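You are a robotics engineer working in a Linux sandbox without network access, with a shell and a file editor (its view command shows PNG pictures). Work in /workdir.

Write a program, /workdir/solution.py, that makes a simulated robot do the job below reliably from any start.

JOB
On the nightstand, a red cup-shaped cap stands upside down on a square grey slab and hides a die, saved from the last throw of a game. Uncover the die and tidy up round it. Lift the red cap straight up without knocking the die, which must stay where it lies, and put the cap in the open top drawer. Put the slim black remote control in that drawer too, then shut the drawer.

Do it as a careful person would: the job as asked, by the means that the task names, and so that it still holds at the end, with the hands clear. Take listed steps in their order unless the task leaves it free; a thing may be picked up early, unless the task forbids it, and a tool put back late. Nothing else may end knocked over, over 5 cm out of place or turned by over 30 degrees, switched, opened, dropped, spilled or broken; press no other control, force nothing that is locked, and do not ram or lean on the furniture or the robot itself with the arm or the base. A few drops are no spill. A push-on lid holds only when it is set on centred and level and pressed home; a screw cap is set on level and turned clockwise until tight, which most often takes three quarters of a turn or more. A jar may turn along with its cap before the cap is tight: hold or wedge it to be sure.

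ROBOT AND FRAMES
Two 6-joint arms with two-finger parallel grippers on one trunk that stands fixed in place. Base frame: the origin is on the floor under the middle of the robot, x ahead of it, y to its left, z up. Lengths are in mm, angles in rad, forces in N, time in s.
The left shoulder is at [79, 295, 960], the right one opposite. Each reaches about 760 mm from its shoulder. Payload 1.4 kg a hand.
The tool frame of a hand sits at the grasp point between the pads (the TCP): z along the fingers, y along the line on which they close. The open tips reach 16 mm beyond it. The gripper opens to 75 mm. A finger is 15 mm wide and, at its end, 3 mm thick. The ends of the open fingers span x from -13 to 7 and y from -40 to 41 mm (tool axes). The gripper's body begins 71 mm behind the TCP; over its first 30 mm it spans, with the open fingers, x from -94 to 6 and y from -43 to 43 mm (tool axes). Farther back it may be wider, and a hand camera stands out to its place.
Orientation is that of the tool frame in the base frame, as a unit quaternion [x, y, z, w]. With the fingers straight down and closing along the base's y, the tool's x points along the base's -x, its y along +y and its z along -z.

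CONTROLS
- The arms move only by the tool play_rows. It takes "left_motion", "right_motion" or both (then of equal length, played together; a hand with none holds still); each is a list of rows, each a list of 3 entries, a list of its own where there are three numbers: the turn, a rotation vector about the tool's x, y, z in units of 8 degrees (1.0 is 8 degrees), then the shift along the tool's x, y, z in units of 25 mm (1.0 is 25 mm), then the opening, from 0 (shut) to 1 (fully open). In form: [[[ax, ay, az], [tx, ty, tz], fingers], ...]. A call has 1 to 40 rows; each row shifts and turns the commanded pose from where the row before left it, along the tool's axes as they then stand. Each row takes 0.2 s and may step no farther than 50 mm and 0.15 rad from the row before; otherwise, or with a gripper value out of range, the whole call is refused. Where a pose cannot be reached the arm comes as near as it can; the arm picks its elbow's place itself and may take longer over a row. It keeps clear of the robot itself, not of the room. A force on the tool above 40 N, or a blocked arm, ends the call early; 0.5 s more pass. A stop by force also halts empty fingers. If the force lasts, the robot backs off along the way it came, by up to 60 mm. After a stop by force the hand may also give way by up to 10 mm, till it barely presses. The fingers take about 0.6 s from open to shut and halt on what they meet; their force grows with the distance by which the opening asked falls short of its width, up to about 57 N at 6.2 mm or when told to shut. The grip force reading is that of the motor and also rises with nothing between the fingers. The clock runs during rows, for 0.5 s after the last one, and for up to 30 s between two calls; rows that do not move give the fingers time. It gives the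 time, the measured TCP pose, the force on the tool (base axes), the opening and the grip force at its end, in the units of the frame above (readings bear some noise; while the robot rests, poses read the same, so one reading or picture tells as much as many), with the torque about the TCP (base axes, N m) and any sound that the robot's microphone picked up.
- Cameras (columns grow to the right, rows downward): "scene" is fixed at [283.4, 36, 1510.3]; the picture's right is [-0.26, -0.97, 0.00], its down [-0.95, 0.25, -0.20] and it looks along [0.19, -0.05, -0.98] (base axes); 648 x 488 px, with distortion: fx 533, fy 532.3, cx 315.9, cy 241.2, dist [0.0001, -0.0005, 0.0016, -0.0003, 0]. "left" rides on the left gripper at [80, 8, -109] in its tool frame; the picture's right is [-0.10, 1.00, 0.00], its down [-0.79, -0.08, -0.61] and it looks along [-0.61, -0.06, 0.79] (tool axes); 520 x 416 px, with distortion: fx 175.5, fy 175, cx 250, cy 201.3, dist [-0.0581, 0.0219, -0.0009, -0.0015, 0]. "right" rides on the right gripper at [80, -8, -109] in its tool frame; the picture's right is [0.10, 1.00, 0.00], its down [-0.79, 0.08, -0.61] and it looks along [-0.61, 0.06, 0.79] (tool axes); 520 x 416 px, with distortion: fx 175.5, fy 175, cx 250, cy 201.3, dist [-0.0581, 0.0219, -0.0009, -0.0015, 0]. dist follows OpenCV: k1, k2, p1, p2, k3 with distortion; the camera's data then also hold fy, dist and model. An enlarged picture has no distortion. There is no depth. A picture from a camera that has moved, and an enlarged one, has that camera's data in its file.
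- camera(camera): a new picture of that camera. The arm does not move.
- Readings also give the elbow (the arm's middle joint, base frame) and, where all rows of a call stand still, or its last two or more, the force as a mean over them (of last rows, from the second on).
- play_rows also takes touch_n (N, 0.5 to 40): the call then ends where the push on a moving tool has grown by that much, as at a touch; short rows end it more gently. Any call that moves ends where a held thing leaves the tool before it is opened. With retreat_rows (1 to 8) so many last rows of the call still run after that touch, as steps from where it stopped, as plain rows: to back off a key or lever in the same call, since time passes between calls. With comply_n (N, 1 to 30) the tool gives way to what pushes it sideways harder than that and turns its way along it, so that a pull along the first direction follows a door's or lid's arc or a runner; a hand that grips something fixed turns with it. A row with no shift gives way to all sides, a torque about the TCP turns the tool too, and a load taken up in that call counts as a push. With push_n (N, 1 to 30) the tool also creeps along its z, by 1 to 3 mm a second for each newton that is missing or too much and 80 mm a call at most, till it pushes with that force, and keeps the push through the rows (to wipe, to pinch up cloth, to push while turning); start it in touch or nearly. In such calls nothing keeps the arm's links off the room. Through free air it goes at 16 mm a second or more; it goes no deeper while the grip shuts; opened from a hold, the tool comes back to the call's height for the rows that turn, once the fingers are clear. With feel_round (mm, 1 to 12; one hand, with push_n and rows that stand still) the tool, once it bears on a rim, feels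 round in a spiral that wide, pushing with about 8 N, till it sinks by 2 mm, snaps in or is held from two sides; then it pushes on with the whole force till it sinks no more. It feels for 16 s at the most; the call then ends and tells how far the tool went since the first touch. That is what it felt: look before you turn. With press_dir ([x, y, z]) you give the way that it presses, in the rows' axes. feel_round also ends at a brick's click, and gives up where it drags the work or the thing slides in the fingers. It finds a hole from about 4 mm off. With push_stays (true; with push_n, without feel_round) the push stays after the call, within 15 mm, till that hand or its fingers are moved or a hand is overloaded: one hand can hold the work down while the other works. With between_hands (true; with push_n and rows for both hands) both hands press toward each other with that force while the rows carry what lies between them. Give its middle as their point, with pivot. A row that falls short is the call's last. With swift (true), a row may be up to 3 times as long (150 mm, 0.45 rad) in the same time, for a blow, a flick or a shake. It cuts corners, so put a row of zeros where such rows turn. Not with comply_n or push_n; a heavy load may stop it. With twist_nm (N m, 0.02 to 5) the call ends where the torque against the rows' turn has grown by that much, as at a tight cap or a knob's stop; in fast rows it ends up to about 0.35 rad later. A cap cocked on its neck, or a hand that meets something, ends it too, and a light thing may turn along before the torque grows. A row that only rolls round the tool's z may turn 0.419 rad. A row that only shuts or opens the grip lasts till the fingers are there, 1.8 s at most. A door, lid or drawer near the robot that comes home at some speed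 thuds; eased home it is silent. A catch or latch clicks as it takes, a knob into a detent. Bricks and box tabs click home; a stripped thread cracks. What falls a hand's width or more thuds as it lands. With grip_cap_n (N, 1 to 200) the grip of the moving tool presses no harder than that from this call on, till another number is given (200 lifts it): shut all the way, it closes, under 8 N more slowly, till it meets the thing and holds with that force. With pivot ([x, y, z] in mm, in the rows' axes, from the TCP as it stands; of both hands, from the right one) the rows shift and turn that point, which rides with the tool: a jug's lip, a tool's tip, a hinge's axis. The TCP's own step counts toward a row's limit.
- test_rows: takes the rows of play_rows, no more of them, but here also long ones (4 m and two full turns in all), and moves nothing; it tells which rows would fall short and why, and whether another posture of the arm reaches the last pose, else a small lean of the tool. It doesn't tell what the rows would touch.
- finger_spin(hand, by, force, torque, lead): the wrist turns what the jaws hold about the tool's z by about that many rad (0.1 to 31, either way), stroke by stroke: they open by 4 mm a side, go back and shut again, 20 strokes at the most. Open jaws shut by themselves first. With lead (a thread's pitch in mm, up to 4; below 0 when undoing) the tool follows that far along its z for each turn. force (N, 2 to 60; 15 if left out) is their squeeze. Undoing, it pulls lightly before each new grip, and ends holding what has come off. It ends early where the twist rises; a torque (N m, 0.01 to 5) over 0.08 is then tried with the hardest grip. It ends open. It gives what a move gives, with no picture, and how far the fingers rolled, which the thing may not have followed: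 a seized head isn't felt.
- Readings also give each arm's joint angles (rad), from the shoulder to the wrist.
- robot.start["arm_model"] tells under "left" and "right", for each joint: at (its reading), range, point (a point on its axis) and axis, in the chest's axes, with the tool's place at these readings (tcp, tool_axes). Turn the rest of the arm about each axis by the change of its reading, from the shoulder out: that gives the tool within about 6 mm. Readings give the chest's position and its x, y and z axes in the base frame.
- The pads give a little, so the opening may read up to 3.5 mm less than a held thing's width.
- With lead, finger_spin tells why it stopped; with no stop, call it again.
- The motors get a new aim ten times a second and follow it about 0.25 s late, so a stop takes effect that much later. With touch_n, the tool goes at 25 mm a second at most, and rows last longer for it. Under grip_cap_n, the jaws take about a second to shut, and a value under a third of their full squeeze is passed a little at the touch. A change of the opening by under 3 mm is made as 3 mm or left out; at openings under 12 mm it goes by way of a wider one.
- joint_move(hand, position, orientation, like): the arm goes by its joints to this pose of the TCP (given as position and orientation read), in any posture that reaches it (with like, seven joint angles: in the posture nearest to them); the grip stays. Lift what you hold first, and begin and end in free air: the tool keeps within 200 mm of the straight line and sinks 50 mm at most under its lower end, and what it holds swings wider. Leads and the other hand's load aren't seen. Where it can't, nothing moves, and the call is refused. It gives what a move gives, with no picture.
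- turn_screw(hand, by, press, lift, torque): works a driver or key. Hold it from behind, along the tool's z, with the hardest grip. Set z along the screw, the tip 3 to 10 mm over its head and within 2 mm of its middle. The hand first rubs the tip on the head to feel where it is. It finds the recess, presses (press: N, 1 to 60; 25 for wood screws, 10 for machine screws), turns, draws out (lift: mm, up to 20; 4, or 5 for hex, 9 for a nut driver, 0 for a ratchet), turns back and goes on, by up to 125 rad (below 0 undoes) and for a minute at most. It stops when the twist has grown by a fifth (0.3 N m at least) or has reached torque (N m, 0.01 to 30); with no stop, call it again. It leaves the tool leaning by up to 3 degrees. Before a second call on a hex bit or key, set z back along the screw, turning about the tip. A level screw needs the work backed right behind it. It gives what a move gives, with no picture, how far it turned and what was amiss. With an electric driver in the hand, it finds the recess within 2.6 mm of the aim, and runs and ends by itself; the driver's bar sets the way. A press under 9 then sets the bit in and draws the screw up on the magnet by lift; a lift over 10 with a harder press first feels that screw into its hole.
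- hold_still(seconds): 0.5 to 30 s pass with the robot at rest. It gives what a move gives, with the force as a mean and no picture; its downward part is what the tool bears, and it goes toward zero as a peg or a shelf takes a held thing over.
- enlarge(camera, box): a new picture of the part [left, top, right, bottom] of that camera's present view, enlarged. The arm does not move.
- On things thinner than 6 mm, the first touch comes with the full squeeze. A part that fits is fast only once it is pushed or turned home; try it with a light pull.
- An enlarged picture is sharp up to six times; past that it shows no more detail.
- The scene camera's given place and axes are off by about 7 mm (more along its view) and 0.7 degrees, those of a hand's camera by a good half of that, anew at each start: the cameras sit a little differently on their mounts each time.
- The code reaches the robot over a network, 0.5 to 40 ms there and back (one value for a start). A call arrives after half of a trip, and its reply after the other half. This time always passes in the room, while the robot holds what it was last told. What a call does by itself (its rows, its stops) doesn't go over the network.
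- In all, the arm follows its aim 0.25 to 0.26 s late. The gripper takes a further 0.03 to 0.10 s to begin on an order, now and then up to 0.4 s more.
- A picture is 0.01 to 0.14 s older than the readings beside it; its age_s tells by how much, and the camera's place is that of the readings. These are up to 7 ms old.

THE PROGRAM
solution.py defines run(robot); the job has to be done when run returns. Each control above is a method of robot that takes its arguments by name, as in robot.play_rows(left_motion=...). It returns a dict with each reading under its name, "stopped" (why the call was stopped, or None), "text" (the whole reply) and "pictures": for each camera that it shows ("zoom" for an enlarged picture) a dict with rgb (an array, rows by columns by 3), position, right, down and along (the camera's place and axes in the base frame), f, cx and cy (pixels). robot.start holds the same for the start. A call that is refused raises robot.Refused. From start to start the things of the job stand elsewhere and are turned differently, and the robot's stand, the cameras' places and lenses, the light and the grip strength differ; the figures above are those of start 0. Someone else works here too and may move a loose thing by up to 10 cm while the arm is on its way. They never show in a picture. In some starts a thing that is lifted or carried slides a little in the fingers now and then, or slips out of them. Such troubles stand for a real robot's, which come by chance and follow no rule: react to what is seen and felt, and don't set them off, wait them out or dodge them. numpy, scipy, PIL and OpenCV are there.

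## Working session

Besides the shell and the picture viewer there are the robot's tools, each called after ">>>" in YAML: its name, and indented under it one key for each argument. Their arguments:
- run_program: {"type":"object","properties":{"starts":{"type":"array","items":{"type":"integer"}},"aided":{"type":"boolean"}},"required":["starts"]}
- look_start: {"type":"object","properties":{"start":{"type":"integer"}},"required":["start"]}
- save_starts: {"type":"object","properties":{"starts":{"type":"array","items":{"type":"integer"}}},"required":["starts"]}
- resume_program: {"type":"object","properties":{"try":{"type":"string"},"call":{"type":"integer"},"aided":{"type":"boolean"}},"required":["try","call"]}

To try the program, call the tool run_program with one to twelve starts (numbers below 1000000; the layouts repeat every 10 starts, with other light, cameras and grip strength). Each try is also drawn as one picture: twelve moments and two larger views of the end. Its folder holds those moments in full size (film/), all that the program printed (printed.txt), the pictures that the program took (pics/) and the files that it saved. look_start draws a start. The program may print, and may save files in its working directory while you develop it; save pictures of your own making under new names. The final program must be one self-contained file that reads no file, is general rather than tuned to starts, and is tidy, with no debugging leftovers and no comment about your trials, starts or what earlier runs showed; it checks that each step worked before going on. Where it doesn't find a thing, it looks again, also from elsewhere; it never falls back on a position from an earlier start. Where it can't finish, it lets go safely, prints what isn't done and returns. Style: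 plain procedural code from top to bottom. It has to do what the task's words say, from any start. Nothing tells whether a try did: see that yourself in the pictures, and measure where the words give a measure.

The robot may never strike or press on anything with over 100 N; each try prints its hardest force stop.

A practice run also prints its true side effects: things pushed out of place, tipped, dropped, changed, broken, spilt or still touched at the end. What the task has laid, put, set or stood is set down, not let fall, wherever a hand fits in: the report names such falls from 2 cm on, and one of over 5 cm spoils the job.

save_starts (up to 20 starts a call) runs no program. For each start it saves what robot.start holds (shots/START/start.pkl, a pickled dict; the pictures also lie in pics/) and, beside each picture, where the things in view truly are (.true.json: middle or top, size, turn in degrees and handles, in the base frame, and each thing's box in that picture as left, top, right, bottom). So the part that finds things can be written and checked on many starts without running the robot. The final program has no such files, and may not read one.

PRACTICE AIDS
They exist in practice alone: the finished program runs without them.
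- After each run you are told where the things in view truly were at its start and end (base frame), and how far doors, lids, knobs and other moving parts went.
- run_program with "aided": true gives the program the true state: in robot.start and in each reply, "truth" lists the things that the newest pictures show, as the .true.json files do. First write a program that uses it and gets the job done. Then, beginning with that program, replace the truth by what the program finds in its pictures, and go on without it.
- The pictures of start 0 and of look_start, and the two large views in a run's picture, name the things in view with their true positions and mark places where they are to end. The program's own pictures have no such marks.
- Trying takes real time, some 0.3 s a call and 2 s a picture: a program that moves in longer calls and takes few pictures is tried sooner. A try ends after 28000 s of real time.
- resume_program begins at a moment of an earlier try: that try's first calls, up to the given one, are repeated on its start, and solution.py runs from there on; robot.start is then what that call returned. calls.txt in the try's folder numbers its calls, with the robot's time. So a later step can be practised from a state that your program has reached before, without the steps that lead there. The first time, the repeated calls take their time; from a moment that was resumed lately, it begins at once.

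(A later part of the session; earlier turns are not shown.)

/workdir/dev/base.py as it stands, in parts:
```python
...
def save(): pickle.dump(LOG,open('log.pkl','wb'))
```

>>> run_program:
  starts: [0]

```text
start 0: the program ran to its end; ended at 50 s after 56 calls; force stops 0; side effects: none; picture: runs/002_start0/film.png
truly, at the start (base frame, mm): lid middle [610.0, 140.0, 644.0], turned 90.0 degrees; top nightstand drawer compartment top [404.0, -37.0, 437.0], turned -90.0 degrees; television remote middle [657.0, 23.0, 607.0], turned 97.0 degrees; top nightstand drawer middle [405.0, -37.0, 469.0], slid to 270.0 (shut 0.0, open 330.0); plaster model base middle [610.0, 140.0, 609.0], turned 90.0 degrees; remote power button middle [627.0, 19.0, 616.0], slid to -0.0 (shut 0.0, open 2.0); quarter middle [385.0, 118.0, 438.0], turned -154.0 degrees; remote source button middle [650.0, 22.0, 616.0], slid to -0.0 (shut 0.0, open 2.0); quarter middle [341.0, 119.0, 438.0], turned -15.0 degrees; quarter middle [427.0, 118.0, 438.0], turned -65.0 degrees; quarter middle [299.0, 118.0, 438.0], turned -73.0 degrees; dime middle [383.0, 79.0, 438.0], turned -155.0 degrees; dime middle [343.0, 76.0, 438.0], turned -54.0 degrees; dime middle [426.0, 77.0, 438.0], turned -159.0 degrees; remote louder button middle [673.0, 25.0, 616.0], slid to -0.0 (shut 0.0, open 2.0); dime middle [298.0, 79.0, 438.0], turned -42.0 degrees
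truly, at the end (base frame, mm): lid middle [610.0, 140.0, 644.0], turned 90.0 degrees; top nightstand drawer compartment top [404.0, -37.0, 437.0], turned -90.0 degrees; television remote middle [657.0, 23.0, 607.0], turned 97.0 degrees; top nightstand drawer middle [405.0, -37.0, 469.0], slid to 270.0 (shut 0.0, open 330.0); plaster model base middle [610.0, 140.0, 609.0], turned 90.0 degrees; remote power button middle [627.0, 19.0, 616.0], slid to -0.0 (shut 0.0, open 2.0); remote source button middle [650.0, 22.0, 616.0], slid to -0.0 (shut 0.0, open 2.0); remote louder button middle [673.0, 25.0, 616.0], slid to -0.0 (shut 0.0, open 2.0); handheld console power button middle [651.0, -51.0, 620.0], slid to -0.0 (shut 0.0, open 2.0); remote quieter button middle [696.0, 28.0, 616.0], slid to -0.0 (shut 0.0, open 2.0); handheld console right thumb stick middle [689.0, -50.0, 623.0], turned to -0.0 degrees (shut 0.0, open 20.0); quarter middle [427.0, 118.0, 438.0], turned -65.0 degrees; quarter middle [385.0, 118.0, 438.0], turned -154.0 degrees; dime middle [426.0, 77.0, 438.0], turned -159.0 degrees; dime middle [383.0, 79.0, 438.0], turned -155.0 degrees; quarter middle [341.0, 119.0, 438.0], turned -15.0 degrees
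truly, parts that move: top nightstand drawer slides from 0 (shut) to 330 (open) mm: 270 at the start, 270 to 270 on the way, 270 at the end; remote power button slides from 0 (shut) to 2 (open) mm: -0 at the start, -0 to -0 on the way, -0 at the end; remote source button slides from 0 (shut) to 2 (open) mm: -0 at the start, -0 to -0 on the way, -0 at the end; remote louder button slides from 0 (shut) to 2 (open) mm: -0 at the start, -0 to -0 on the way, -0 at the end; handheld console power button slides from 0 (shut) to 2 (open) mm: -0 at the start, -0 to -0 on the way, -0 at the end; handheld console left thumb stick turns from 0 (shut) to 20 (open) degrees: -0 at the start, -0 to -0 on the way, -0 at the end; handheld console right thumb stick turns from 0 (shut) to 20 (open) degrees: -0 at the start, -0 to -0 on the way, -0 at the end; remote quieter button slides from 0 (shut) to 2 (open) mm: -0 at the start, -0 to -0 on the way, -0 at the end
deg [-0.36 -0.54  0.55] F [1.6, 0.6, 1.1] w 75.1 None []
mv left t 14.2 cmd [540. 150. 760.] err [ 3.  -1.2  7.8] deg [-0.32 -0.5  -0.06] F [0.0, -1.3, 2.0] w 75.1 None []
mv left t 15.7 cmd [580. 145. 720.] err [-0.6 -1.   3.3] deg [-0.32 -0.04  0.33] F [-4.2, 0.2, 2.5] w 75.1 None []
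mv left t 17.5 cmd [590.  60. 700.] err [0.5 0.5 5.8] deg [-0.37 -0.07 -0.21] F [-4.6, 2.9, 2.3] w 75.1 None []
mv left t 19.3 cmd [520.  60. 720.] err [-3.9  3.7 -7.3] deg [0.76 0.76 0.29] F [1.9, -0.3, -1.9] w 75.1 None []
mv left t 22.7 cmd [450. 100. 720.] err [-1.6 -0.9 -5.5] deg [ 0.44  0.39 -0.67] F [3.6, -2.9, -2.4] w 75.1 None []
mv left t 29.2 cmd [450. 100. 720.] err [-1.4  3.8 -5.1] deg [0.29 0.54 0.76] F [4.0, -2.7, -1.7] w 75.1 None []
mv left t 32.8 cmd [400.   0. 650.] err [ 3.4 -1.1  6. ] deg [-0.56 -0.32 -0.22] F [-0.8, 0.8, 2.2] w 75.1 None []
mv left t 35.6 cmd [450. 140. 800.] err [-6.3  1.3 -9.7] deg [0.36 0.85 0.47] F [-0.9, -0.3, -2.6] w 75.1 None []
{'position': array([354.5, 179.9, 886.5]), 'right': array([0.42, 0.91, 0.02]), 'down': array([ 0.61, -0.3 ,  0.73]), 'along': array([ 0.67, -0.3 , -0.68]), 'f': 337.8, 'cx': 238.6, 'cy': 283.3, 'age_s': 0.051, 'rgb': (417, 520, 3)}
{'position': array([354.5, 179.9, 886.5]), 'right': array([0.42, 0.91, 0.02]), 'down': array([ 0.61, -0.3 ,  0.73]), 'along': array([ 0.67, -0.3 , -0.68]), 'f': 168.9, 'cx': 250.2, 'cy': 201.3, 'age_s': 0.038, 'rgb': (417, 520, 3)}
{'stopped': None, 'text': "left hand would fall short: row 1 (row 1: the arm can't take that pose from this posture; short by 393.0 mm and 0.0 rad; no clear posture reaches the last pose from here)", 'left hand would fall short': "row 1 (row 1: the arm can't take that pose from this posture; short by 393.0 mm and 0.0 rad; no clear posture reaches the last pose from here)", 'pictures': {}}
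 left t 37.6 cmd [450. 140. 800.] err [-6.1  1.3 -9.4] deg [0.34 0.74 0.48] F [1.7, -1.0, -2.7] w 52.9 None []
 left t 39.6 cmd [450. 140. 800.] err [-6.   1.3 -9.3] deg [0.34 0.74 0.48] F [1.3, -1.1, -1.6] w 30.1 None []
 left t 41.6 cmd [450. 140. 800.] err [-5.9  1.4 -9.2] deg [0.34 0.74 0.48] F [2.7, -0.7, -1.7] w 0.0 None []
 left t 43.8 cmd [450. 140. 800.] err [-6.2  0.8 -8.8] deg [0.13 0.78 0.23] F [1.0, -0.5, -2.0] w 74.3 None []
 left t 45.6 cmd [420. 120. 820.] err [-0.7  0.5  0.6] deg [-0.23 -0.23  0.11] F [-4.0, 3.1, 0.9] w 74.3 None []
 right t 50.1 cmd [ 420. -170.  900.] err [-1.2 -3.   0.7] deg [-0.64  0.22 -0.43] F [-3.9, 0.6, -0.3] w 75.1 None []
```

```bash
cd /workdir; ls runs/002_start0 runs/002_start0/pics | head -80 | tr '\n' ' '; head -c 4200 runs/002_start0/printed.txt; head -8 runs/002_start0/calls.txt | cut -c1-200
```

```text
runs/002_start0: calls.txt film film.png log.pkl pics printed.txt solution.py  runs/002_start0/pics: 000_left.json 000_left.png 000_right.json 000_right.png 000_scene.json 000_scene.png 008_scene.json 008_scene.png 009_zoom.json 009_zoom.png 010_zoom.json 010_zoom.png 011_zoom.json 011_zoom.png 013_left.json 013_left.png 014_scene.json 014_scene.png 016_left.json 016_left.png 017_scene.json 017_scene.png 019_left.json 019_left.png 020_scene.json 020_scene.png 022_left.json 022_left.png 023_scene.json 023_scene.png 025_left.json 025_left.png 026_scene.json 026_scene.png 028_left.json 028_left.png 029_scene.json 029_scene.png 032_left.json 032_left.png 033_scene.json 033_scene.png 035_left.json 035_left.png 036_scene.json 036_scene.png 038_left.json 038_left.png 039_scene.json 039_scene.png 040_zoom.json 040_zoom.png 041_zoom.json 041_zoom.png 044_left.json 044_left.png 045_zoom.json 045_zoom.png 047_left.json 047_left.png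 048_zoom.json 048_zoom.png 051_left.json 051_left.png 052_zoom.json 052_zoom.png 054_left.json 054_left.png 055_zoom.json 055_zoom.png zero left t 1.1 cmd [370.8 200.9 814.5] err [0.1 0.2 0. ] deg [-0.   -0.    0.11] F [-0.1, 0.8, -0.2] w 75.1 None []
t: 1.1
left_position: [370.9, 201.1, 814.5]
left_orientation: [0.0, 1.0, 0.003, 0.003]
left_wrist_force: [-0.1, 0.8, -0.2]
left_mean force: [0.17, 0.12, 0.01]
left_wrist_torque: [-0.01, 0.03, -0.02]
left_grip_width: 75.1
left_grip_force: 0.1
left_joint angles: [0.274, 0.527, 0.0, 1.838, 0.771, 1.578, 0.274]
left_elbow: [207.0, 259.1, 1188.0]
right_position: [348.3, -180.8, 882.0]
right_orientation: [0.0, 1.0, 0.003, -0.005]
right_wrist_force: [-0.6, 0.7, -0.1]
right_mean force: [-0.09, -0.07, -0.02]
right_wrist_torque: [0.01, -0.02, 0.04]
right_grip_width: 75.1
right_grip_force: 0.1
right_joint angles: [0.34, 0.377, 0.0, 1.773, 1.0, 1.562, 0.34]
right_elbow: [170.0, -260.9, 1205.9]
left joints allow a turn about the tool's z of: [2.443, -1.745]
chest position: [0.1, 0.1, 960.0]
chest axes: [[1.0, 0.0, 0.0], [0.0, 1.0, 0.0], [0.0, 0.0, 1.0]]
zero left t 2.3 cmd [370.8 200.9 814.5] err [0.1 0.2 0. ] deg [-0.   -0.    0.11] F [0.0, 0.3, -0.5] w 75.1 None []
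park left t 4.6 cmd [280. 320. 900.] err [ 1.3 -0.3  1.5] deg [ 0.34 -0.34  0.23] F [4.0, -1.6, 0.2] w 75.1 None []
park right t 6.9 cmd [ 280. -320.  900.] err [ 2.2 -0.1  0.8] deg [-0.11 -0.23 -0.11] F [3.3, -0.1, 0.1] w 75.1 None []
zero left t 8.1 cmd [280. 320. 900.] err [ 1.1 -0.3  1.5] deg [ 0.46 -0.34  0.23] F [3.4, -1.3, -0.3] w 75.1 None []
zero left t 9.2 cmd [280. 320. 900.] err [ 1.1 -0.2  1.5] deg [ 0.46 -0.34  0.23] F [2.6, -1.0, 0.2] w 75.1 None []
taken
1.00 times; it has an f, cx and cy of its own {'position': array([ 283.4,   36. , 1510.3]), 'right': array([-0.26, -0.97,  0.  ]), 'down': array([-0.95,  0.25, -0.2 ]), 'along': array([ 0.19, -0.05, -0.98]), 'f': 531.4, 'cx': 315.6, 'cy': 241.6, 'age_s': 0.027, 'rgb': (488, 648, 3)}
{'position': array([ 283.4,   36. , 1510.3]), 'right': array([-0.26, -0.97,  0.  ]), 'down': array([-0.95,  0.25, -0.2 ]), 'along': array([ 0.19, -0.05, -0.98]), 'f': 1327.1, 'cx': 388.3, 'cy': 452.9, 'age_s': 0.047, 'rgb': (488, 648, 3)}
mv left t 12.4 cmd [450. 140. 800.] err [ 3.3 -0.1  3.3] deg [-0.36 -0.54  0.55] F [1.6, 0.6, 1.1] w 75.1 None []
mv left t 14.2 cmd [540. 150. 760.] err [ 3.  -1.2  7.8] deg [-0.32 -0.5  -0.06] F [0.0, -1.3, 2.0] w 75.1 None []
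mv left t 15.7 cmd [580. 145. 720.] err [-0.6 -1.   3.3] deg [-0.32 -0.04  0.33] F [-4.2, 0.2, 2.5] w 75.1 None []
mv left t 17.5 cmd [590.  60. 700.] err [0.5 0.5 5.8] deg [-0.37 -0.07 -0.21] F [-4.6, 2.9, 2.3] w 75.1 None []
mv left t 19.3 cmd [520.  60. 720.] err [-3.9  3.7 -7.3] deg [0.76 0.76 0.29] F [1.9, -0.3, -1.9] w 75.1 None []
mv left t 22.7 cmd [450. 100. 720.] err [-1.6 -0.9 -5.5] deg [ 0.44  0.39 -0.67] F [3.6, -2.9, -2.4] w 75.1 None []
mv left t 29.2 cmd [450. 100. 720.] err [-1.4  3.8 -5.1] deg [0.29 0.54 0.76] F [4.0, -2.7, -1.7] w 75.1 None []
mv left t 32.8 cmd [400.   0. 650.] err [ 3.4 -1.1  6. ] deg [-0.56 -0.32 -0.22] F [-0.8, 0.8, 2.2] w 75.1 None []
mv left t 35.6 cmd [450. 140. 800.] err [-6.3  1.3 -9.7] deg [0.36 0.85 0.47] F [-0.9, -0.3, -2.6] w 75.1 None []
{'position': array([354.5, 179.9, 886.5]), 'right': array([0.42, 0.91, 0.02]), 'down': array([ 0.61, -0.3 ,  0.73]), 'along': array([ 0.67, -0.3 , -0.68]), 'f': 337.8, 'cx': 238.6, 'cy': 283.3, 'age_s': 0.051, 'rgb': (417, 520, 3)}
{'position': array([354.5, 179.9, 886.5]), 'right': array([0.42, 0.91, 0.02]), 'down': array([ 0.61, -0.3 ,  0.73]), 'along': array([ 0.67, -0.3 , -0.68]), 'f': 168.9, 'cx': 250.2, 'cy': 201.3, 'age_s': 0.038, 'rgb': (417, 520, 3)}
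{'stopped': None, 'text': "left hand would fall short: row 1 (row 1: the arm can't take that pose from this posture; short by 393.0 mm and 0.0 rad; no clear posture reaches the last pose from here)", 'left hand would fall short': "row 1 (row 1: the arm can't take that pose from this posture; short by 393.0 mm and 0.0 rad; no clear posture reaches the last pose from here)", 'pictures': {}}
 left t 37.6 cmd [450. 140. 800.] err [-6.1  1.3 -9.4] deg [0.34 0.74 0.48] F [1.7, -1.0, -2.7] w 52.9 None []
 left t 39.6 cmd [450. 140. 800.] err [-6.   1.3 -9.3] deg [0.34 0.74 0.48] F [1.3, -1.1, -1.6] w 30.1 None []
 left t 41.1 1.1 s play_rows
2 2.3 s play_rows
3 4.6 s play_rows
4 6.9 s play_rows
5 8.1 s play_rows
6 9.2 s play_rows
7 9.2 s camera
8 9.2 s enlarge
```

```bash
cd /workdir; cat > dev/tile.py <<'E'
import sys,cv2,numpy as np
out=sys.argv[1]; n=int(sys.argv[2]); ims=[cv2.imread(f) for f in sys.argv[3:]]
h=max(i.shape[0] for i in ims); w=max(i.shape[1] for i in ims)
ims=[cv2.copyMakeBorder(i,0,h-i.shape[0],0,w-i.shape[1],0) for i in ims]
while len(ims)%n: ims.append(ims[0]*0)
cv2.imwrite(out,np.vstack([np.hstack(ims[i:i+n]) for i in range(0,len(ims),n)]))
E
P=runs/002_start0/pics; python3 dev/tile.py dev/a.png 2 $P/009_zoom.png $P/010_zoom.png $P/011_zoom.png $P/023_scene.png; python3 dev/tile.py dev/b.png 3 $P/016_left.png $P/019_left.png $P/022_left.png $P/035_left.png $P/045_zoom.png $P/055_zoom.png
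```

```text
(no output)
```

View /workdir/dev/a.png

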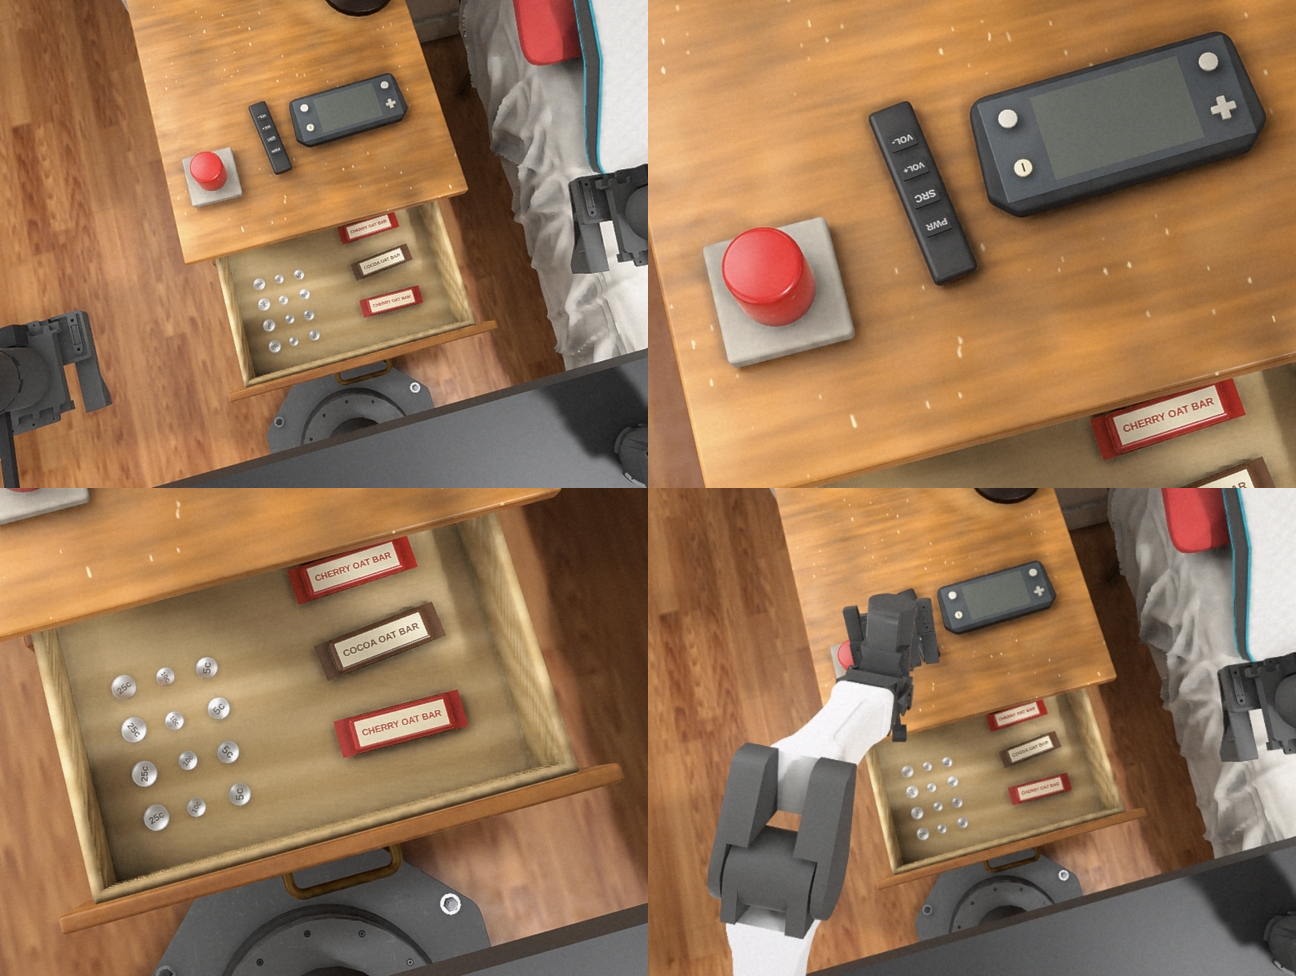

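View /workdir/dev/b.png

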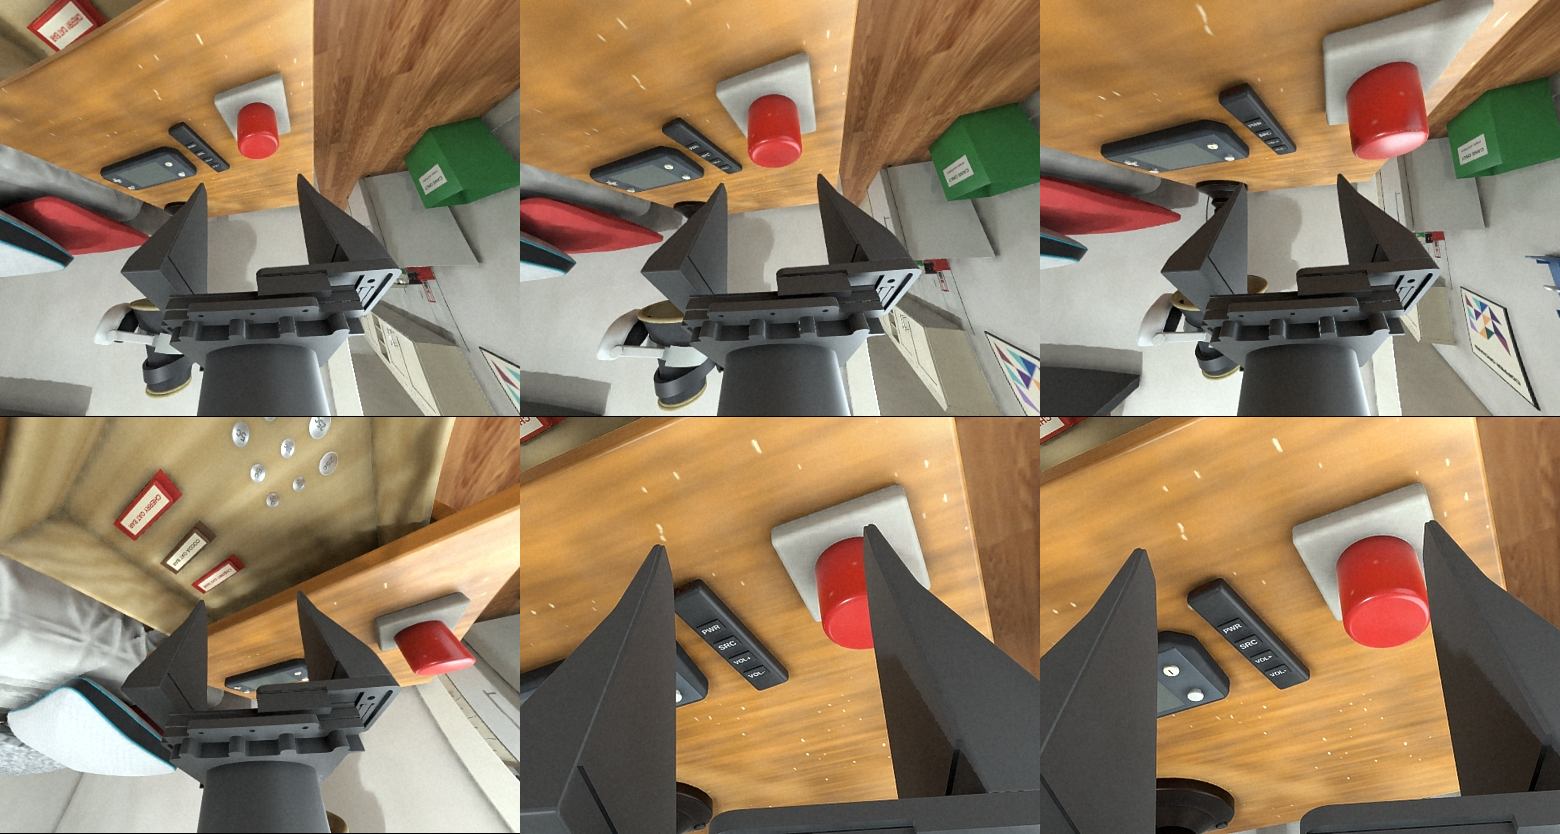

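```bash
cd /workdir/dev; cat > vis.py <<'E'
import numpy as np, cv2
from scipy.spatial.transform import Rotation as Rot
def view(pic):
    R=np.array([pic['right'],pic['down'],pic['along']],float).T
    U,_,V=np.linalg.svd(R)
    return dict(C=np.array(pic['position'],float),R=U@V,f=pic['f'],fy=pic.get('fy',pic['f']),cx=pic['cx'],cy=pic['cy'],dist=np.array(pic.get('dist',np.zeros(5)),float),rgb=pic['rgb'])
def project(v,P):
    X=(np.asarray(P,float)-v['C'])@v['R']; z=np.maximum(X[...,2],1e-3)
    x=X[...,0]/z;y=X[...,1]/z; k1,k2,p1,p2,k3=v['dist']; r=x*x+y*y; g=1+r*(k1+r*(k2+r*k3))
    return np.stack([v['cx']+v['f']*(x*g+2*p1*x*y+p2*(r+2*x*x)),v['cy']+v['fy']*(y*g+p1*(r+2*y*y)+2*p2*x*y)],-1)
def rays(v,uv):
    uv=np.asarray(uv,float); K=np.array([[v['f'],0,v['cx']],[0,v['fy'],v['cy']],[0,0,1]])
    n=cv2.undistortPointsIter(uv.reshape(-1,1,2),K,v['dist'],None,None,(3,30,1e-6)).reshape(uv.shape)
    return np.concatenate([n,np.ones(n.shape[:-1]+(1,))],-1)@v['R'].T
def hit(v,uv,z):
    d=rays(v,uv); return v['C']+d*((z-v['C'][2])/d[...,2:])
def moved(v,x): return dict(v,C=v['C']+x[:3],R=Rot.from_rotvec(x[3:6]).as_matrix()@v['R'])
E
cat > truecam.py <<'E'
import pickle,json,itertools
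from vis import *
from scipy.optimize import least_squares
np.set_printoptions(precision=1,suppress=True,linewidth=170)
def corners(t):
    c=np.array(list(itertools.product([-.5,.5],repeat=3)))*t['size']
    return Rot.from_euler('z',t['yaw'],degrees=True).apply(c)+t['centre']
def fit(v,things):
    T=[t for t in things if 'size' in t and 'box' in t and 'centre' in t and t['name'] in('dime','quarter','nickel','plaster model base','television remote','oat bar','handheld console')]
    H,W=v['rgb'].shape[:2]
    T=[t for t in T if t['box'][0]>1 and t['box'][1]>1 and t['box'][2]<W-2 and t['box'][3]<H-2]
    def res(x):
        w=moved(v,x);r=[]
        for t in T:
            p=project(w,corners(t)); b=np.array(t['box'],float); e=np.r_[p.min(0),p.max(0)]-b
            r+=[(e[0]+e[2])/2,(e[1]+e[3])/2]
        return np.r_[r,x[:3]/30,x[3:]/.2]
    s=least_squares(res,np.zeros(6),loss='soft_l1'); return s.x,len(T),np.median(np.abs(s.fun[:-6])) if T else 0
if __name__=='__main__':
  for k in range(10):
    st=pickle.load(open(f'shots/{k}/start.pkl','rb'))
    o=''
    for c in('scene','left','right'):
        x,n,e=fit(view(st['pictures'][c]),json.load(open(f'shots/{k}/pics/000_{c}.true.json'))['things'])
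        o+=f' | {c} {x[:3]} {np.degrees(x[3:])} n{n} e{e:.1f}'
    print(k,o)
E
python3 truecam.py; cd ..; P=runs/002_start0/pics; ls $P | tail -8; python3 - <<'E'
import pickle,cv2,numpy as np
L=pickle.load(open('/workdir/runs/002_start0/log.pkl','rb'))
print([(i,l[0]) for i,l in enumerate(L)][-8:])
a=L[-2][1]['pictures']['right']['rgb'];b=L[-1][1]['pictures']['zoom']['rgb']
cv2.imwrite('/workdir/dev/a.png',np.hstack([a,b[:416]])[:,:,::-1])
E
```

```text
0  | scene [-3.   2.   3.7] [ 0.2  0.4 -0.1] n10 e0.1 | left [ 6.7 -0.4 -2.8] [0.1 0.1 1.5] n9 e0.1 | right [-7.  -4.2  2.3] [ 3.7 -2.3 -6.5] n10 e0.3
1  | scene [-2.8 -1.9  4.8] [0.7 0.3 0.1] n2 e0.1 | left [34.3  0.4 13.2] [2.1 6.2 0.9] n9 e0.2 | right [-18.7   5.5 -13.6] [-0.3 -4.2 -0.5] n9 e0.2
2  | scene [-25.1  10.4  15.8] [-0.7 -1.2  0.3] n8 e0.9 | left [ 6.8  6.  28.9] [ 0.7  1.  -1.4] n7 e0.5 | right [-7.6 -9.8  2.2] [ 0.5 -0.5  0.6] n8 e0.3
3  | scene [-13.1  22.    0.7] [-0.6 -0.9  0.2] n7 e0.4 | left [17.5 48.7  8.4] [-0.7 -0.2 -5.7] n7 e1.1 | right [14.5 13.9 -6. ] [-1.6 -0.6 -7.3] n6 e0.2
4  | scene [-12.7  -4.8  -9.1] [-0.3 -0.6  0.2] n7 e0.2 | left [13.5 -8.4  6.7] [ 2.   0.1 -0.7] n7 e0.4 | right [10.9 16.7 12.1] [-1.6 -0.6 -0.4] n6 e0.3
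5  | scene [-1.2  4.3  4.4] [-0.8 -0.8  0. ] n3 e0.1 | left [ 1.7 -0.8 -0.9] [-0.7 -0.9 -1.9] n3 e0.1 | right [ 2.3 -6.7 49.9] [-3.5  0.7  1.5] n3 e0.4
6  | scene [-18.6 -19.9  16. ] [ 0.9 -1.  -0.1] n7 e0.5 | left [22.4  2.5 -9.1] [-2.8 -0.8  0.6] n7 e0.5 | right [11.7 16.4 12. ] [-3.   3.1 -0.6] n7 e0.3
7  | scene [-3.2  1.1  2.3] [-0.4  0.5  0. ] n6 e0.2 | left [12.8 -3.4 -6.4] [ 1.7 -1.3  1.6] n6 e0.4 | right [15.5 12.5  7.3] [-3.   0.9  2.5] n5 e0.3
8  | scene [ 16.5 -36.8  -5.4] [2.2 0.1 0.8] n3 e1.3 | left [7.9 8.3 7. ] [ 2.6  4.5 -0.3] n6 e0.1 | right [-27.5  -1.9  -3.4] [ 0.2 -4.1  1.2] n7 e0.2
9  | scene [-5.5  3.7 -4.7] [0.2 0.2 0.2] n7 e0.2 | left [-7.3  5.2 -8.3] [-0.1 -2.  -2.3] n5 e0.2 | right [6.7 1.4 3.2] [-0.7  2.9 -2.2] n7 e0.1
054_left.json
054_left.png
055_zoom.json
055_zoom.png
059_right.json
059_right.png
060_zoom.json
060_zoom.png
[(48, 'zoom:left:'), (49, ''), (50, 'cam:left:'), (51, 'zoom:left:'), (52, ''), (53, ''), (54, 'cam:right:'), (55, 'zoom:right:')]
```

View /workdir/dev/a.png

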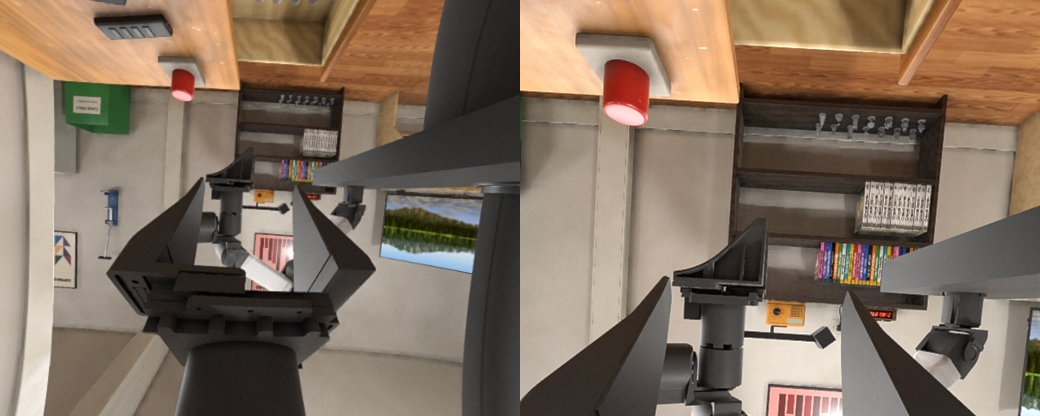

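```bash
cd /workdir/dev; python3 - <<'E'
import pickle
from vis import *
L=pickle.load(open('/workdir/runs/002_start0/log.pkl','rb'))
r=L[-1][1]; v=view(r['pictures']['zoom'])
p=np.array(r['left_position']);R=Rot.from_quat(r['left_orientation']).as_matrix()
s=3
xs=np.arange(-130,130,1/s);zs=np.arange(-240,50,1/s)
X,Z=np.meshgrid(xs,zs)
ims=[]
for y in(0,-37):
    P=p+np.stack([X,X*0+y,Z],-1)@R.T
    uv=project(v,P).astype(np.float32)
    im=cv2.remap(v['rgb'],uv[...,0],uv[...,1],cv2.INTER_CUBIC)
    im=(255*(im/255.)**.6).astype(np.uint8)
    for g in range(-120,130,20): cv2.line(im,((g+130)*s,0),((g+130)*s,im.shape[0]),(0,255,0) if g else (255,0,0),1); cv2.putText(im,str(g),((g+130)*s,12),0,.4,(255,255,0))
    for g in range(-240,50,20): cv2.line(im,(0,(g+240)*s),(im.shape[1],(g+240)*s),(0,255,0) if g else (255,0,0),1); cv2.putText(im,str(g),(0,(g+240)*s),0,.4,(255,255,0))
    ims.append(im)
cv2.imwrite('a.png',np.hstack(ims)[:,:,::-1])
E
```

```text
Traceback (most recent call last):
  File "<stdin>", line 5, in <module>
KeyError: 'left_position'
```

View /workdir/dev/a.png

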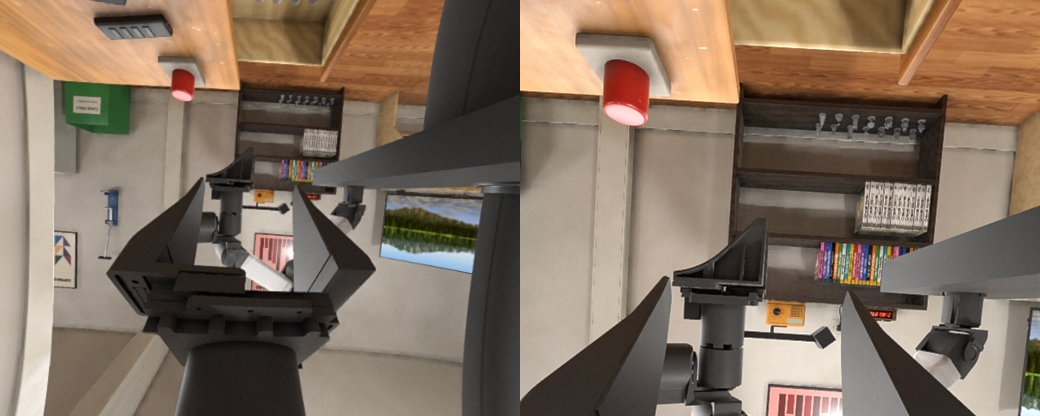

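```bash
cd /workdir/dev; python3 - <<'E'
import pickle
from vis import *
L=pickle.load(open('/workdir/runs/002_start0/log.pkl','rb'))
v=view(L[-1][1]['pictures']['zoom']); r=L[-3][1]
p=np.array(r['left_position']);R=Rot.from_quat(r['left_orientation']).as_matrix()
s=2
xs=np.arange(-150,150,1/s);zs=np.arange(-260,60,1/s)
X,Z=np.meshgrid(xs,zs)
ims=[]
for y in(0,-37):
    P=p+np.stack([X,X*0+y,Z],-1)@R.T
    uv=project(v,P).astype(np.float32)
    im=cv2.remap(v['rgb'],uv[...,0],uv[...,1],cv2.INTER_CUBIC)
    im=(255*(im/255.)**.6).astype(np.uint8)
    for g in range(-140,150,20): cv2.line(im,((g+150)*s,0),((g+150)*s,im.shape[0]),(0,255,0) if g else (255,0,0),1); cv2.putText(im,str(g),((g+150)*s,12),0,.35,(255,255,0))
    for g in range(-260,60,20): cv2.line(im,(0,(g+260)*s),(im.shape[1],(g+260)*s),(0,255,0) if g else (255,0,0),1); cv2.putText(im,str(g),(0,(g+260)*s),0,.35,(255,255,0))
    ims.append(im)
cv2.imwrite('a.png',np.hstack(ims)[:,:,::-1])
E
```

```text
(no output)
```

View /workdir/dev/a.png

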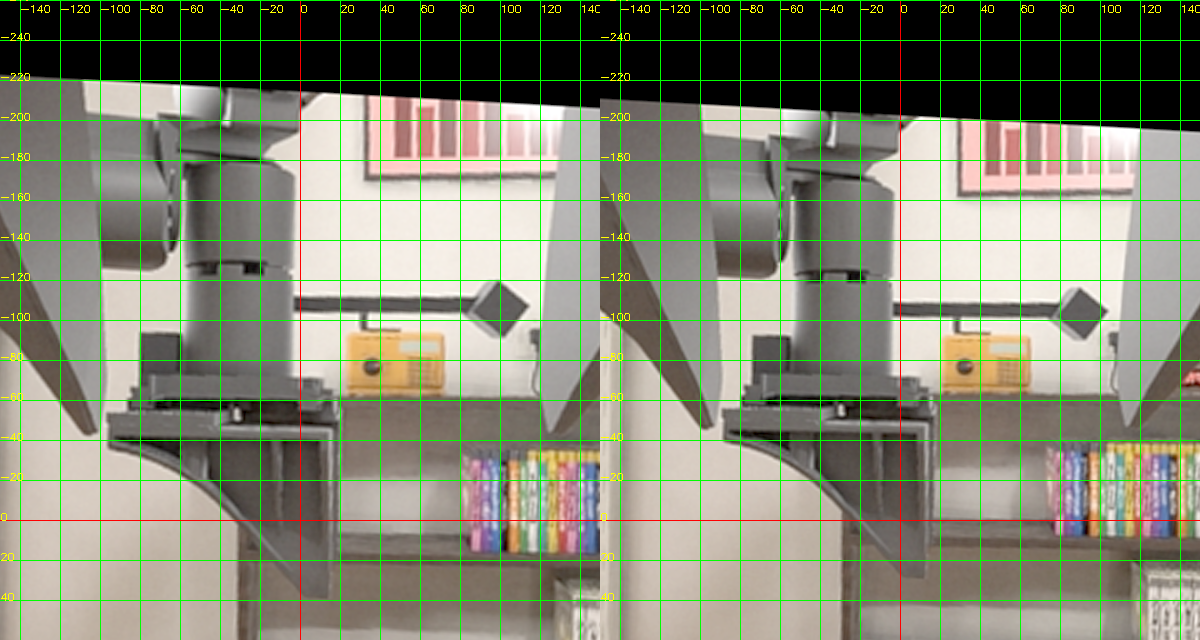

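```bash
cd /workdir/dev; cat > cal0.py <<'E'
import pickle,json
from vis import *
from scipy.optimize import least_squares
np.set_printoptions(precision=2,suppress=True,linewidth=170)
L=pickle.load(open('/workdir/runs/002_start0/log.pkl','rb'))
Z=[view(l[1]['pictures']['zoom']) for l in L if l[0].startswith('zoom:scene')]
T=json.load(open('shots/0/pics/000_scene.true.json'))['things']
# coin centres in zoom 2
v=Z[2]; im=v['rgb'].astype(float); sat=(im[...,0]-im[...,2])/im[...,0]
n,lab,st,ce=cv2.connectedComponentsWithStats((sat<.22).astype(np.uint8))
obs=[]
for t in T:
    if t['name'] in('dime','quarter'):
        P=np.array(t['centre'])+[0,0,.6]; p=project(v,P); k=np.argmin(np.linalg.norm(ce-p,axis=1)+1e3*(st[:,4]<100)); obs.append((v,P,ce[k]))
v=Z[1]; im=v['rgb'].astype(float); sat=(im[...,0]-im[...,2])/im[...,0]
n,lab,st,ce=cv2.connectedComponentsWithStats(((sat<.25)&(im[...,1]>150)).astype(np.uint8))
for P in([689,-50,624],[694,-202,624],[651,-51,621]):
    p=project(v,P); k=np.argmin(np.linalg.norm(ce-p,axis=1)+1e3*(st[:,4]<100)); obs.append((v,np.array(P,float),ce[k]))
res=lambda x:np.r_[np.concatenate([project(moved(v,x),P)-p for v,P,p in obs]),x[:3]/7,x[3:]/.01]
s=least_squares(res,np.zeros(6)); print(s.x[:3],np.degrees(s.x[3:]),s.fun)
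np.save('sc0.npy',s.x)
def ortho(v,z,x0,x1,y0,y1,s):
    X,Y=np.meshgrid(np.arange(x1,x0,-1/s),np.arange(y1,y0,-1/s),indexing='ij')
    uv=project(v,np.stack([X,Y,X*0+z],-1)).astype(np.float32)
    im=cv2.remap(v['rgb'],uv[...,0],uv[...,1],cv2.INTER_CUBIC)
    for g in range(x0,x1,50): cv2.line(im,(0,int((x1-g)*s)),(8,int((x1-g)*s)),(0,255,0)); cv2.putText(im,str(g),(10,int((x1-g)*s)+4),0,.4,(0,255,0))
    for g in range(y0,y1,50): cv2.line(im,(int((y1-g)*s),0),(int((y1-g)*s),8),(0,255,0)); cv2.putText(im,str(g),(int((y1-g)*s)-10,20),0,.4,(0,255,0))
    return im
x=s.x
for nm,v,uv,z in [('FL',Z[0],[185,263],600),('FR',Z[0],[467,190],600)]: print(nm,hit(moved(v,x),uv,z))
E
python3 cal0.py
cat > reg.py <<'E'
from vis import *
from scipy.optimize import least_squares
TOP=600.
def sample(v,P):
    uv=project(v,P).astype(np.float32); h,w=v['rgb'].shape[:2]
    X=(P-v['C'])@v['R']
    ok=(X[...,2]>0.45*np.linalg.norm(X,axis=-1))&(uv[...,0]>1)&(uv[...,0]<w-2)&(uv[...,1]>1)&(uv[...,1]<h-2)
    return cv2.remap(v['rgb'].astype(np.float32),uv[...,0],uv[...,1],cv2.INTER_CUBIC),ok
def wood(rgb):
    r,g,b=np.moveaxis(cv2.GaussianBlur(rgb,(0,0),1.0)+1,-1,0)
    m=(g/r>.55)&(g/r<.92)&(b/r<.72)&(r>70)
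    m=cv2.morphologyEx(m.astype(np.uint8),cv2.MORPH_CLOSE,np.ones((9,9)))
    return cv2.erode(m,np.ones((7,7)))>0
def grain(rgb,ok):
    g=np.log(rgb[...,1]+rgb[...,2]+20); w=ok.astype(np.float32)
    bl=lambda s:cv2.GaussianBlur(g*w,(0,0),s)/(cv2.GaussianBlur(w,(0,0),s)+1e-4)
    return (bl(1.3)-bl(6))*w
def locate(v,M,verbose=False):
    P,G,ok0=M; x=np.zeros(6)
    for rad,half in((30,35),(8,22),(3,18)):
        w=moved(v,x); rgb,ok=sample(w,P); ok&=wood(rgb)
        d=np.linalg.norm(P-w['C'],axis=-1); ok&=d*d/(w['C'][2]-TOP)/w['f']<6
        g=grain(rgb,ok); A=[];B=[];Wt=[]
        for i in range(half+rad,g.shape[0]-half-rad,half):
            for j in range(half+rad,g.shape[1]-half-rad,half):
                s=np.s_[i-half:i+half+1,j-half:j+half+1]
                if (ok[s]&ok0[s]).mean()<.6: continue
                c=cv2.matchTemplate(G[i-half-rad:i+half+rad+1,j-half-rad:j+half+rad+1],g[s],cv2.TM_CCORR_NORMED)
                a,b=np.unravel_index(c.argmax(),c.shape)
                if c[a,b]<.45 or min(a,b)==0 or max(a,b)==2*rad: continue
                n=c[a-1:a+2,b-1:b+2].astype(float); gr=np.array([n[2,1]-n[0,1],n[1,2]-n[1,0]])/2
                m=(n[2,2]+n[0,0]-n[0,2]-n[2,0])/4
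                H=-np.array([[n[2,1]+n[0,1]-2*n[1,1],m],[m,n[1,2]+n[1,0]-2*n[1,1]]])
                if np.linalg.eigvalsh(H)[0]<1e-4: continue
                o=np.array([a-rad,b-rad])+np.clip(np.linalg.solve(H,gr),-1,1)
                A.append(P[i,j]+np.r_[o,0]);B.append(P[i,j]);Wt.append(np.linalg.cholesky(H/(1.05-c[a,b])*4).T)
        if len(A)<5: return None
        A=np.array(A);Wt=np.array(Wt);D=(np.array(B)-w['C'])@w['R']
        def res(x):
            u=moved(v,x); d=D@u['R'].T; e=(u['C']+d*((TOP-u['C'][2])/d[:,2:])-A)[:,:2]
            return np.einsum('nij,nj->ni',Wt,e)
        for sc in((8,4,2,1) if rad>10 else(2,1,.5)):
            x=least_squares(lambda x:np.r_[res(x).ravel(),x[:3]/30,x[3:]/.15],x,loss='cauchy',f_scale=sc,x_scale=[1,1,1,.005,.005,.005]).x
        e=np.linalg.norm(res(x),axis=1)
        if verbose: print('   ',rad,len(A),(e<1).sum(),np.median(e),x[:3],np.degrees(x[3:]))
    return x,(e<1).sum(),len(e)
if __name__=='__main__':
    import pickle,time
    np.set_printoptions(precision=2,suppress=True,linewidth=170)
    L=pickle.load(open('/workdir/runs/002_start0/log.pkl','rb')); sx=np.load('sc0.npy')
    Z=[moved(view(l[1]['pictures']['zoom']),sx) for l in L if l[0].startswith('zoom:scene')]
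    X,Y=np.meshgrid(np.arange(480,1030.),np.arange(-320,240.),indexing='ij'); P=np.stack([X,Y,X*0+TOP],-1)
    rgb,ok=sample(Z[0],P); r2,o2=sample(Z[1],P); rgb[o2]=r2[o2]
    ok&=wood(rgb)&(X>515)&(Y<190)&(Y>-270); M=(P,grain(rgb,ok),ok)
    out={}
    for i,l in enumerate(L):
        if l[0].startswith('mv') or l[0]=='': last=l[1]
        if l[0].startswith('cam:left') or l[0].startswith('zoom:left'):
            v=view(list(l[1]['pictures'].values())[0]); t=time.time(); o=locate(v,M,i<14)
            if o is None: print(i,None); continue
            x=o[0]; out[i]=x; p=np.array(last['left_position']); tcp=v['C']+x[:3]+Rot.from_rotvec(x[3:]).apply(p-v['C'])
            print(i,l[0],p,'cam',x[:3],np.degrees(x[3:]),'tcp',tcp-p,o[1:],'%.1fs'%(time.time()-t))
            if i==17:
                r,o=sample(moved(v,x),P); o&=wood(r)
                cv2.imwrite('a.png',np.hstack([np.clip(128+M[1]*900,0,255),np.clip(128+grain(r,o)*900,0,255)]))
    pickle.dump(out,open('reg0.pkl','wb'))
E
python3 reg.py
```

```text
[-3.68  0.9   5.23] [ 0.2   0.43 -0.18] [ 0.58 -0.7   0.11  0.06  0.12  1.36 -0.04 -0.92 -0.19 -0.14 -0.48 -0.4  -0.33  1.83 -0.12 -0.21  0.08 -0.3   0.34 -0.21 -0.15 -0.07 -0.53  0.13  0.75  0.35  0.75 -0.31]
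FL [473.28 221.85 600.  ]
FR [ 471.46 -293.4   600.  ]
    30 23 18 0.36908672194906267 [ 3.83 -1.08 -1.08] [0.05 0.25 1.79]
    8 92 77 0.4170294819944623 [ 2.98 -4.09 -1.87] [0.24 0.12 2.01]
    3 114 100 0.4368493502045561 [ 2.65 -4.49 -2.33] [0.25 0.06 2.04]
12 cam:left: [453.3 139.9 803.3] cam [ 2.65 -4.49 -2.33] [0.25 0.06 2.04] tcp [ 3.92 -0.79 -2.58] (np.int64(100), 114) 0.3s
15 cam:left: [543.  148.8 767.8] cam [ 2.62 -4.58 -0.46] [-0.41  0.32  1.5 ] tcp [ 3.32 -1.83 -0.86] (np.int64(117), 128) 0.3s
18 cam:left: [579.4 144.  723.3] cam [ 2.63 -4.63 -0.45] [-0.49  0.42  1.5 ] tcp [ 3.3  -1.78 -1.03] (np.int64(64), 74) 0.3s
21 cam:left: [590.5  60.5 705.8] cam [ 4.22 -0.44 -0.79] [-0.86  0.44  1.25] tcp [ 4.7   2.11 -1.35] (np.int64(46), 52) 0.2s
24 cam:left: [516.1  63.7 712.7] cam [ 5.25 -0.37 -3.96] [-0.26  0.12  1.71] tcp [ 5.22  2.86 -4.2 ] (np.int64(101), 114) 0.3s
27 cam:left: [448.4  99.1 714.5] cam [ 6.38  2.94 -5.68] [0.22 0.18 1.56] tcp [ 4.2   4.63 -5.56] (np.int64(78), 93) 0.2s
30 cam:left: [448.6 103.8 714.9] cam [-2.08  7.12 -2.74] [-0.85  0.54  1.63] tcp [-0.91  4.91 -1.4 ] (np.int64(29), 41) 0.2s
33 cam:left: [403.4  -1.1 656. ] cam [ 6.31 -2.32 -7.57] [-0.03 -0.25  1.46] tcp [ 8.18 -0.08 -7.15] (np.int64(47), 50) 0.2s
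36 cam:left: [443.7 141.3 790.3] cam [ 2.68 -5.18 -3.22] [0.34 0.06 1.64] tcp [ 3.64 -2.04 -3.53] (np.int64(82), 90) 0.3s
38 zoom:left: [443.7 141.3 790.3] cam [ 1.26 -5.14 -3.7 ] [ 0.26 -0.02  1.71] tcp [ 2.4  -2.02 -3.85] (np.int64(162), 181) 0.4s
39 zoom:left: [443.7 141.3 790.3] cam [ 1.83 -5.19 -4.77] [ 0.22 -0.18  1.68] tcp [ 3.22 -2.19 -4.63] (np.int64(74), 80) 0.2s
41 cam:left: [443.9 141.3 790.6] cam [ 2.13 -5.31 -3.56] [ 0.33 -0.    1.66] tcp [ 3.21 -2.16 -3.77] (np.int64(91), 96) 0.3s
42 zoom:left: [443.9 141.3 790.6] cam [ 1.16 -5.49 -4.54] [ 0.25 -0.05  1.69] tcp [ 2.34 -2.41 -4.63] (np.int64(108), 119) 0.3s
44 cam:left: [444.  141.3 790.7] cam [ 1.88 -5.79 -2.96] [0.4  0.   1.71] tcp [ 2.98 -2.43 -3.22] (np.int64(75), 84) 0.2s
45 zoom:left: [444.  141.3 790.7] cam [ 1.34 -4.71 -3.9 ] [0.18 0.03 1.66] tcp [ 2.38 -1.8  -4.06] (np.int64(59), 74) 0.3s
47 cam:left: [444.1 141.4 790.8] cam [ 2.8  -4.55 -3.34] [0.28 0.07 1.57] tcp [ 3.7  -1.6  -3.63] (np.int64(81), 86) 0.2s
48 zoom:left: [444.1 141.4 790.8] cam [ 1.56 -5.78 -5.02] [ 0.26 -0.08  1.68] tcp [ 2.78 -2.7  -5.07] (np.int64(66), 74) 0.3s
50 cam:left: [443.8 140.8 791.2] cam [ 2.33 -4.85 -3.55] [0.27 0.03 1.69] tcp [ 3.4  -1.75 -3.77] (np.int64(85), 93) 0.2s
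51 zoom:left: [443.8 140.8 791.2] cam [ 1.32 -5.01 -4.42] [ 0.21 -0.02  1.69] tcp [ 2.46 -2.03 -4.54] (np.int64(152), 163) 0.3s/workdir/dev/reg.py:15: RuntimeWarning: invalid value encountered in log
  g=np.log(rgb[...,1]+rgb[...,2]+20); w=ok.astype(np.float32)
```

```bash
cd /workdir/dev; cat > geo.py <<'E'
from reg import *
import pickle
np.set_printoptions(precision=2,suppress=True,linewidth=170)
L=pickle.load(open('/workdir/runs/002_start0/log.pkl','rb')); sx=np.load('sc0.npy')
Z=[moved(view(l[1]['pictures']['zoom']),sx) for l in L if l[0].startswith('zoom:scene')]
X,Y=np.meshgrid(np.arange(430,1030.),np.arange(-330,260.),indexing='ij'); P=np.stack([X,Y,X*0+TOP],-1)
rgb,ok=sample(Z[0],P); r2,o2=sample(Z[1],P); rgb[o2]=r2[o2]
ok&=wood(rgb)&(X>476)&(Y<218)&(Y>-290); M=(P,grain(rgb,ok),ok)
V=[Z[2]]
for h in('left','right'):
    v=view(L[0][1]['pictures'][h]); o=locate(v,M); print(h,o[0][:3],np.degrees(o[0][3:]),o[1:]); V.append(moved(v,o[0]))
v=view(L[54][1]['pictures']['right']); o=locate(v,M); print(o); 
pickle.dump((V,Z),open('geo.pkl','wb'))
def ortho(v,z,x0,x1,y0,y1,s):
    X,Y=np.meshgrid(np.arange(x1,x0,-1/s),np.arange(y1,y0,-1/s),indexing='ij')
    uv=project(v,np.stack([X,Y,X*0+z],-1)).astype(np.float32)
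    im=cv2.remap(v['rgb'],uv[...,0],uv[...,1],cv2.INTER_CUBIC)
    for g in range(x0,x1,20): cv2.line(im,(0,int((x1-g)*s)),(8,int((x1-g)*s)),(0,255,0)); cv2.putText(im,str(g),(10,int((x1-g)*s)+4),0,.35,(0,255,0))
    for g in range(y0,y1,20): cv2.line(im,(int((y1-g)*s),0),(int((y1-g)*s),8),(0,255,0)); cv2.putText(im,str(g),(int((y1-g)*s)-10,20+10*(g//20%2)),0,.35,(0,255,0))
    return im
cv2.imwrite('a.png',np.vstack([ortho(v,550,180,360,-320,240,2) for v in V])[:,:,::-1])
E
python3 geo.py 2>/dev/null
```

```text
left [ 4.37 -2.31 -1.34] [0.46 0.04 1.91] (np.int64(91), 106)
right [-9.57 10.22 -6.58] [ 3.   -2.89 -6.58] (np.int64(89), 104)
None
```

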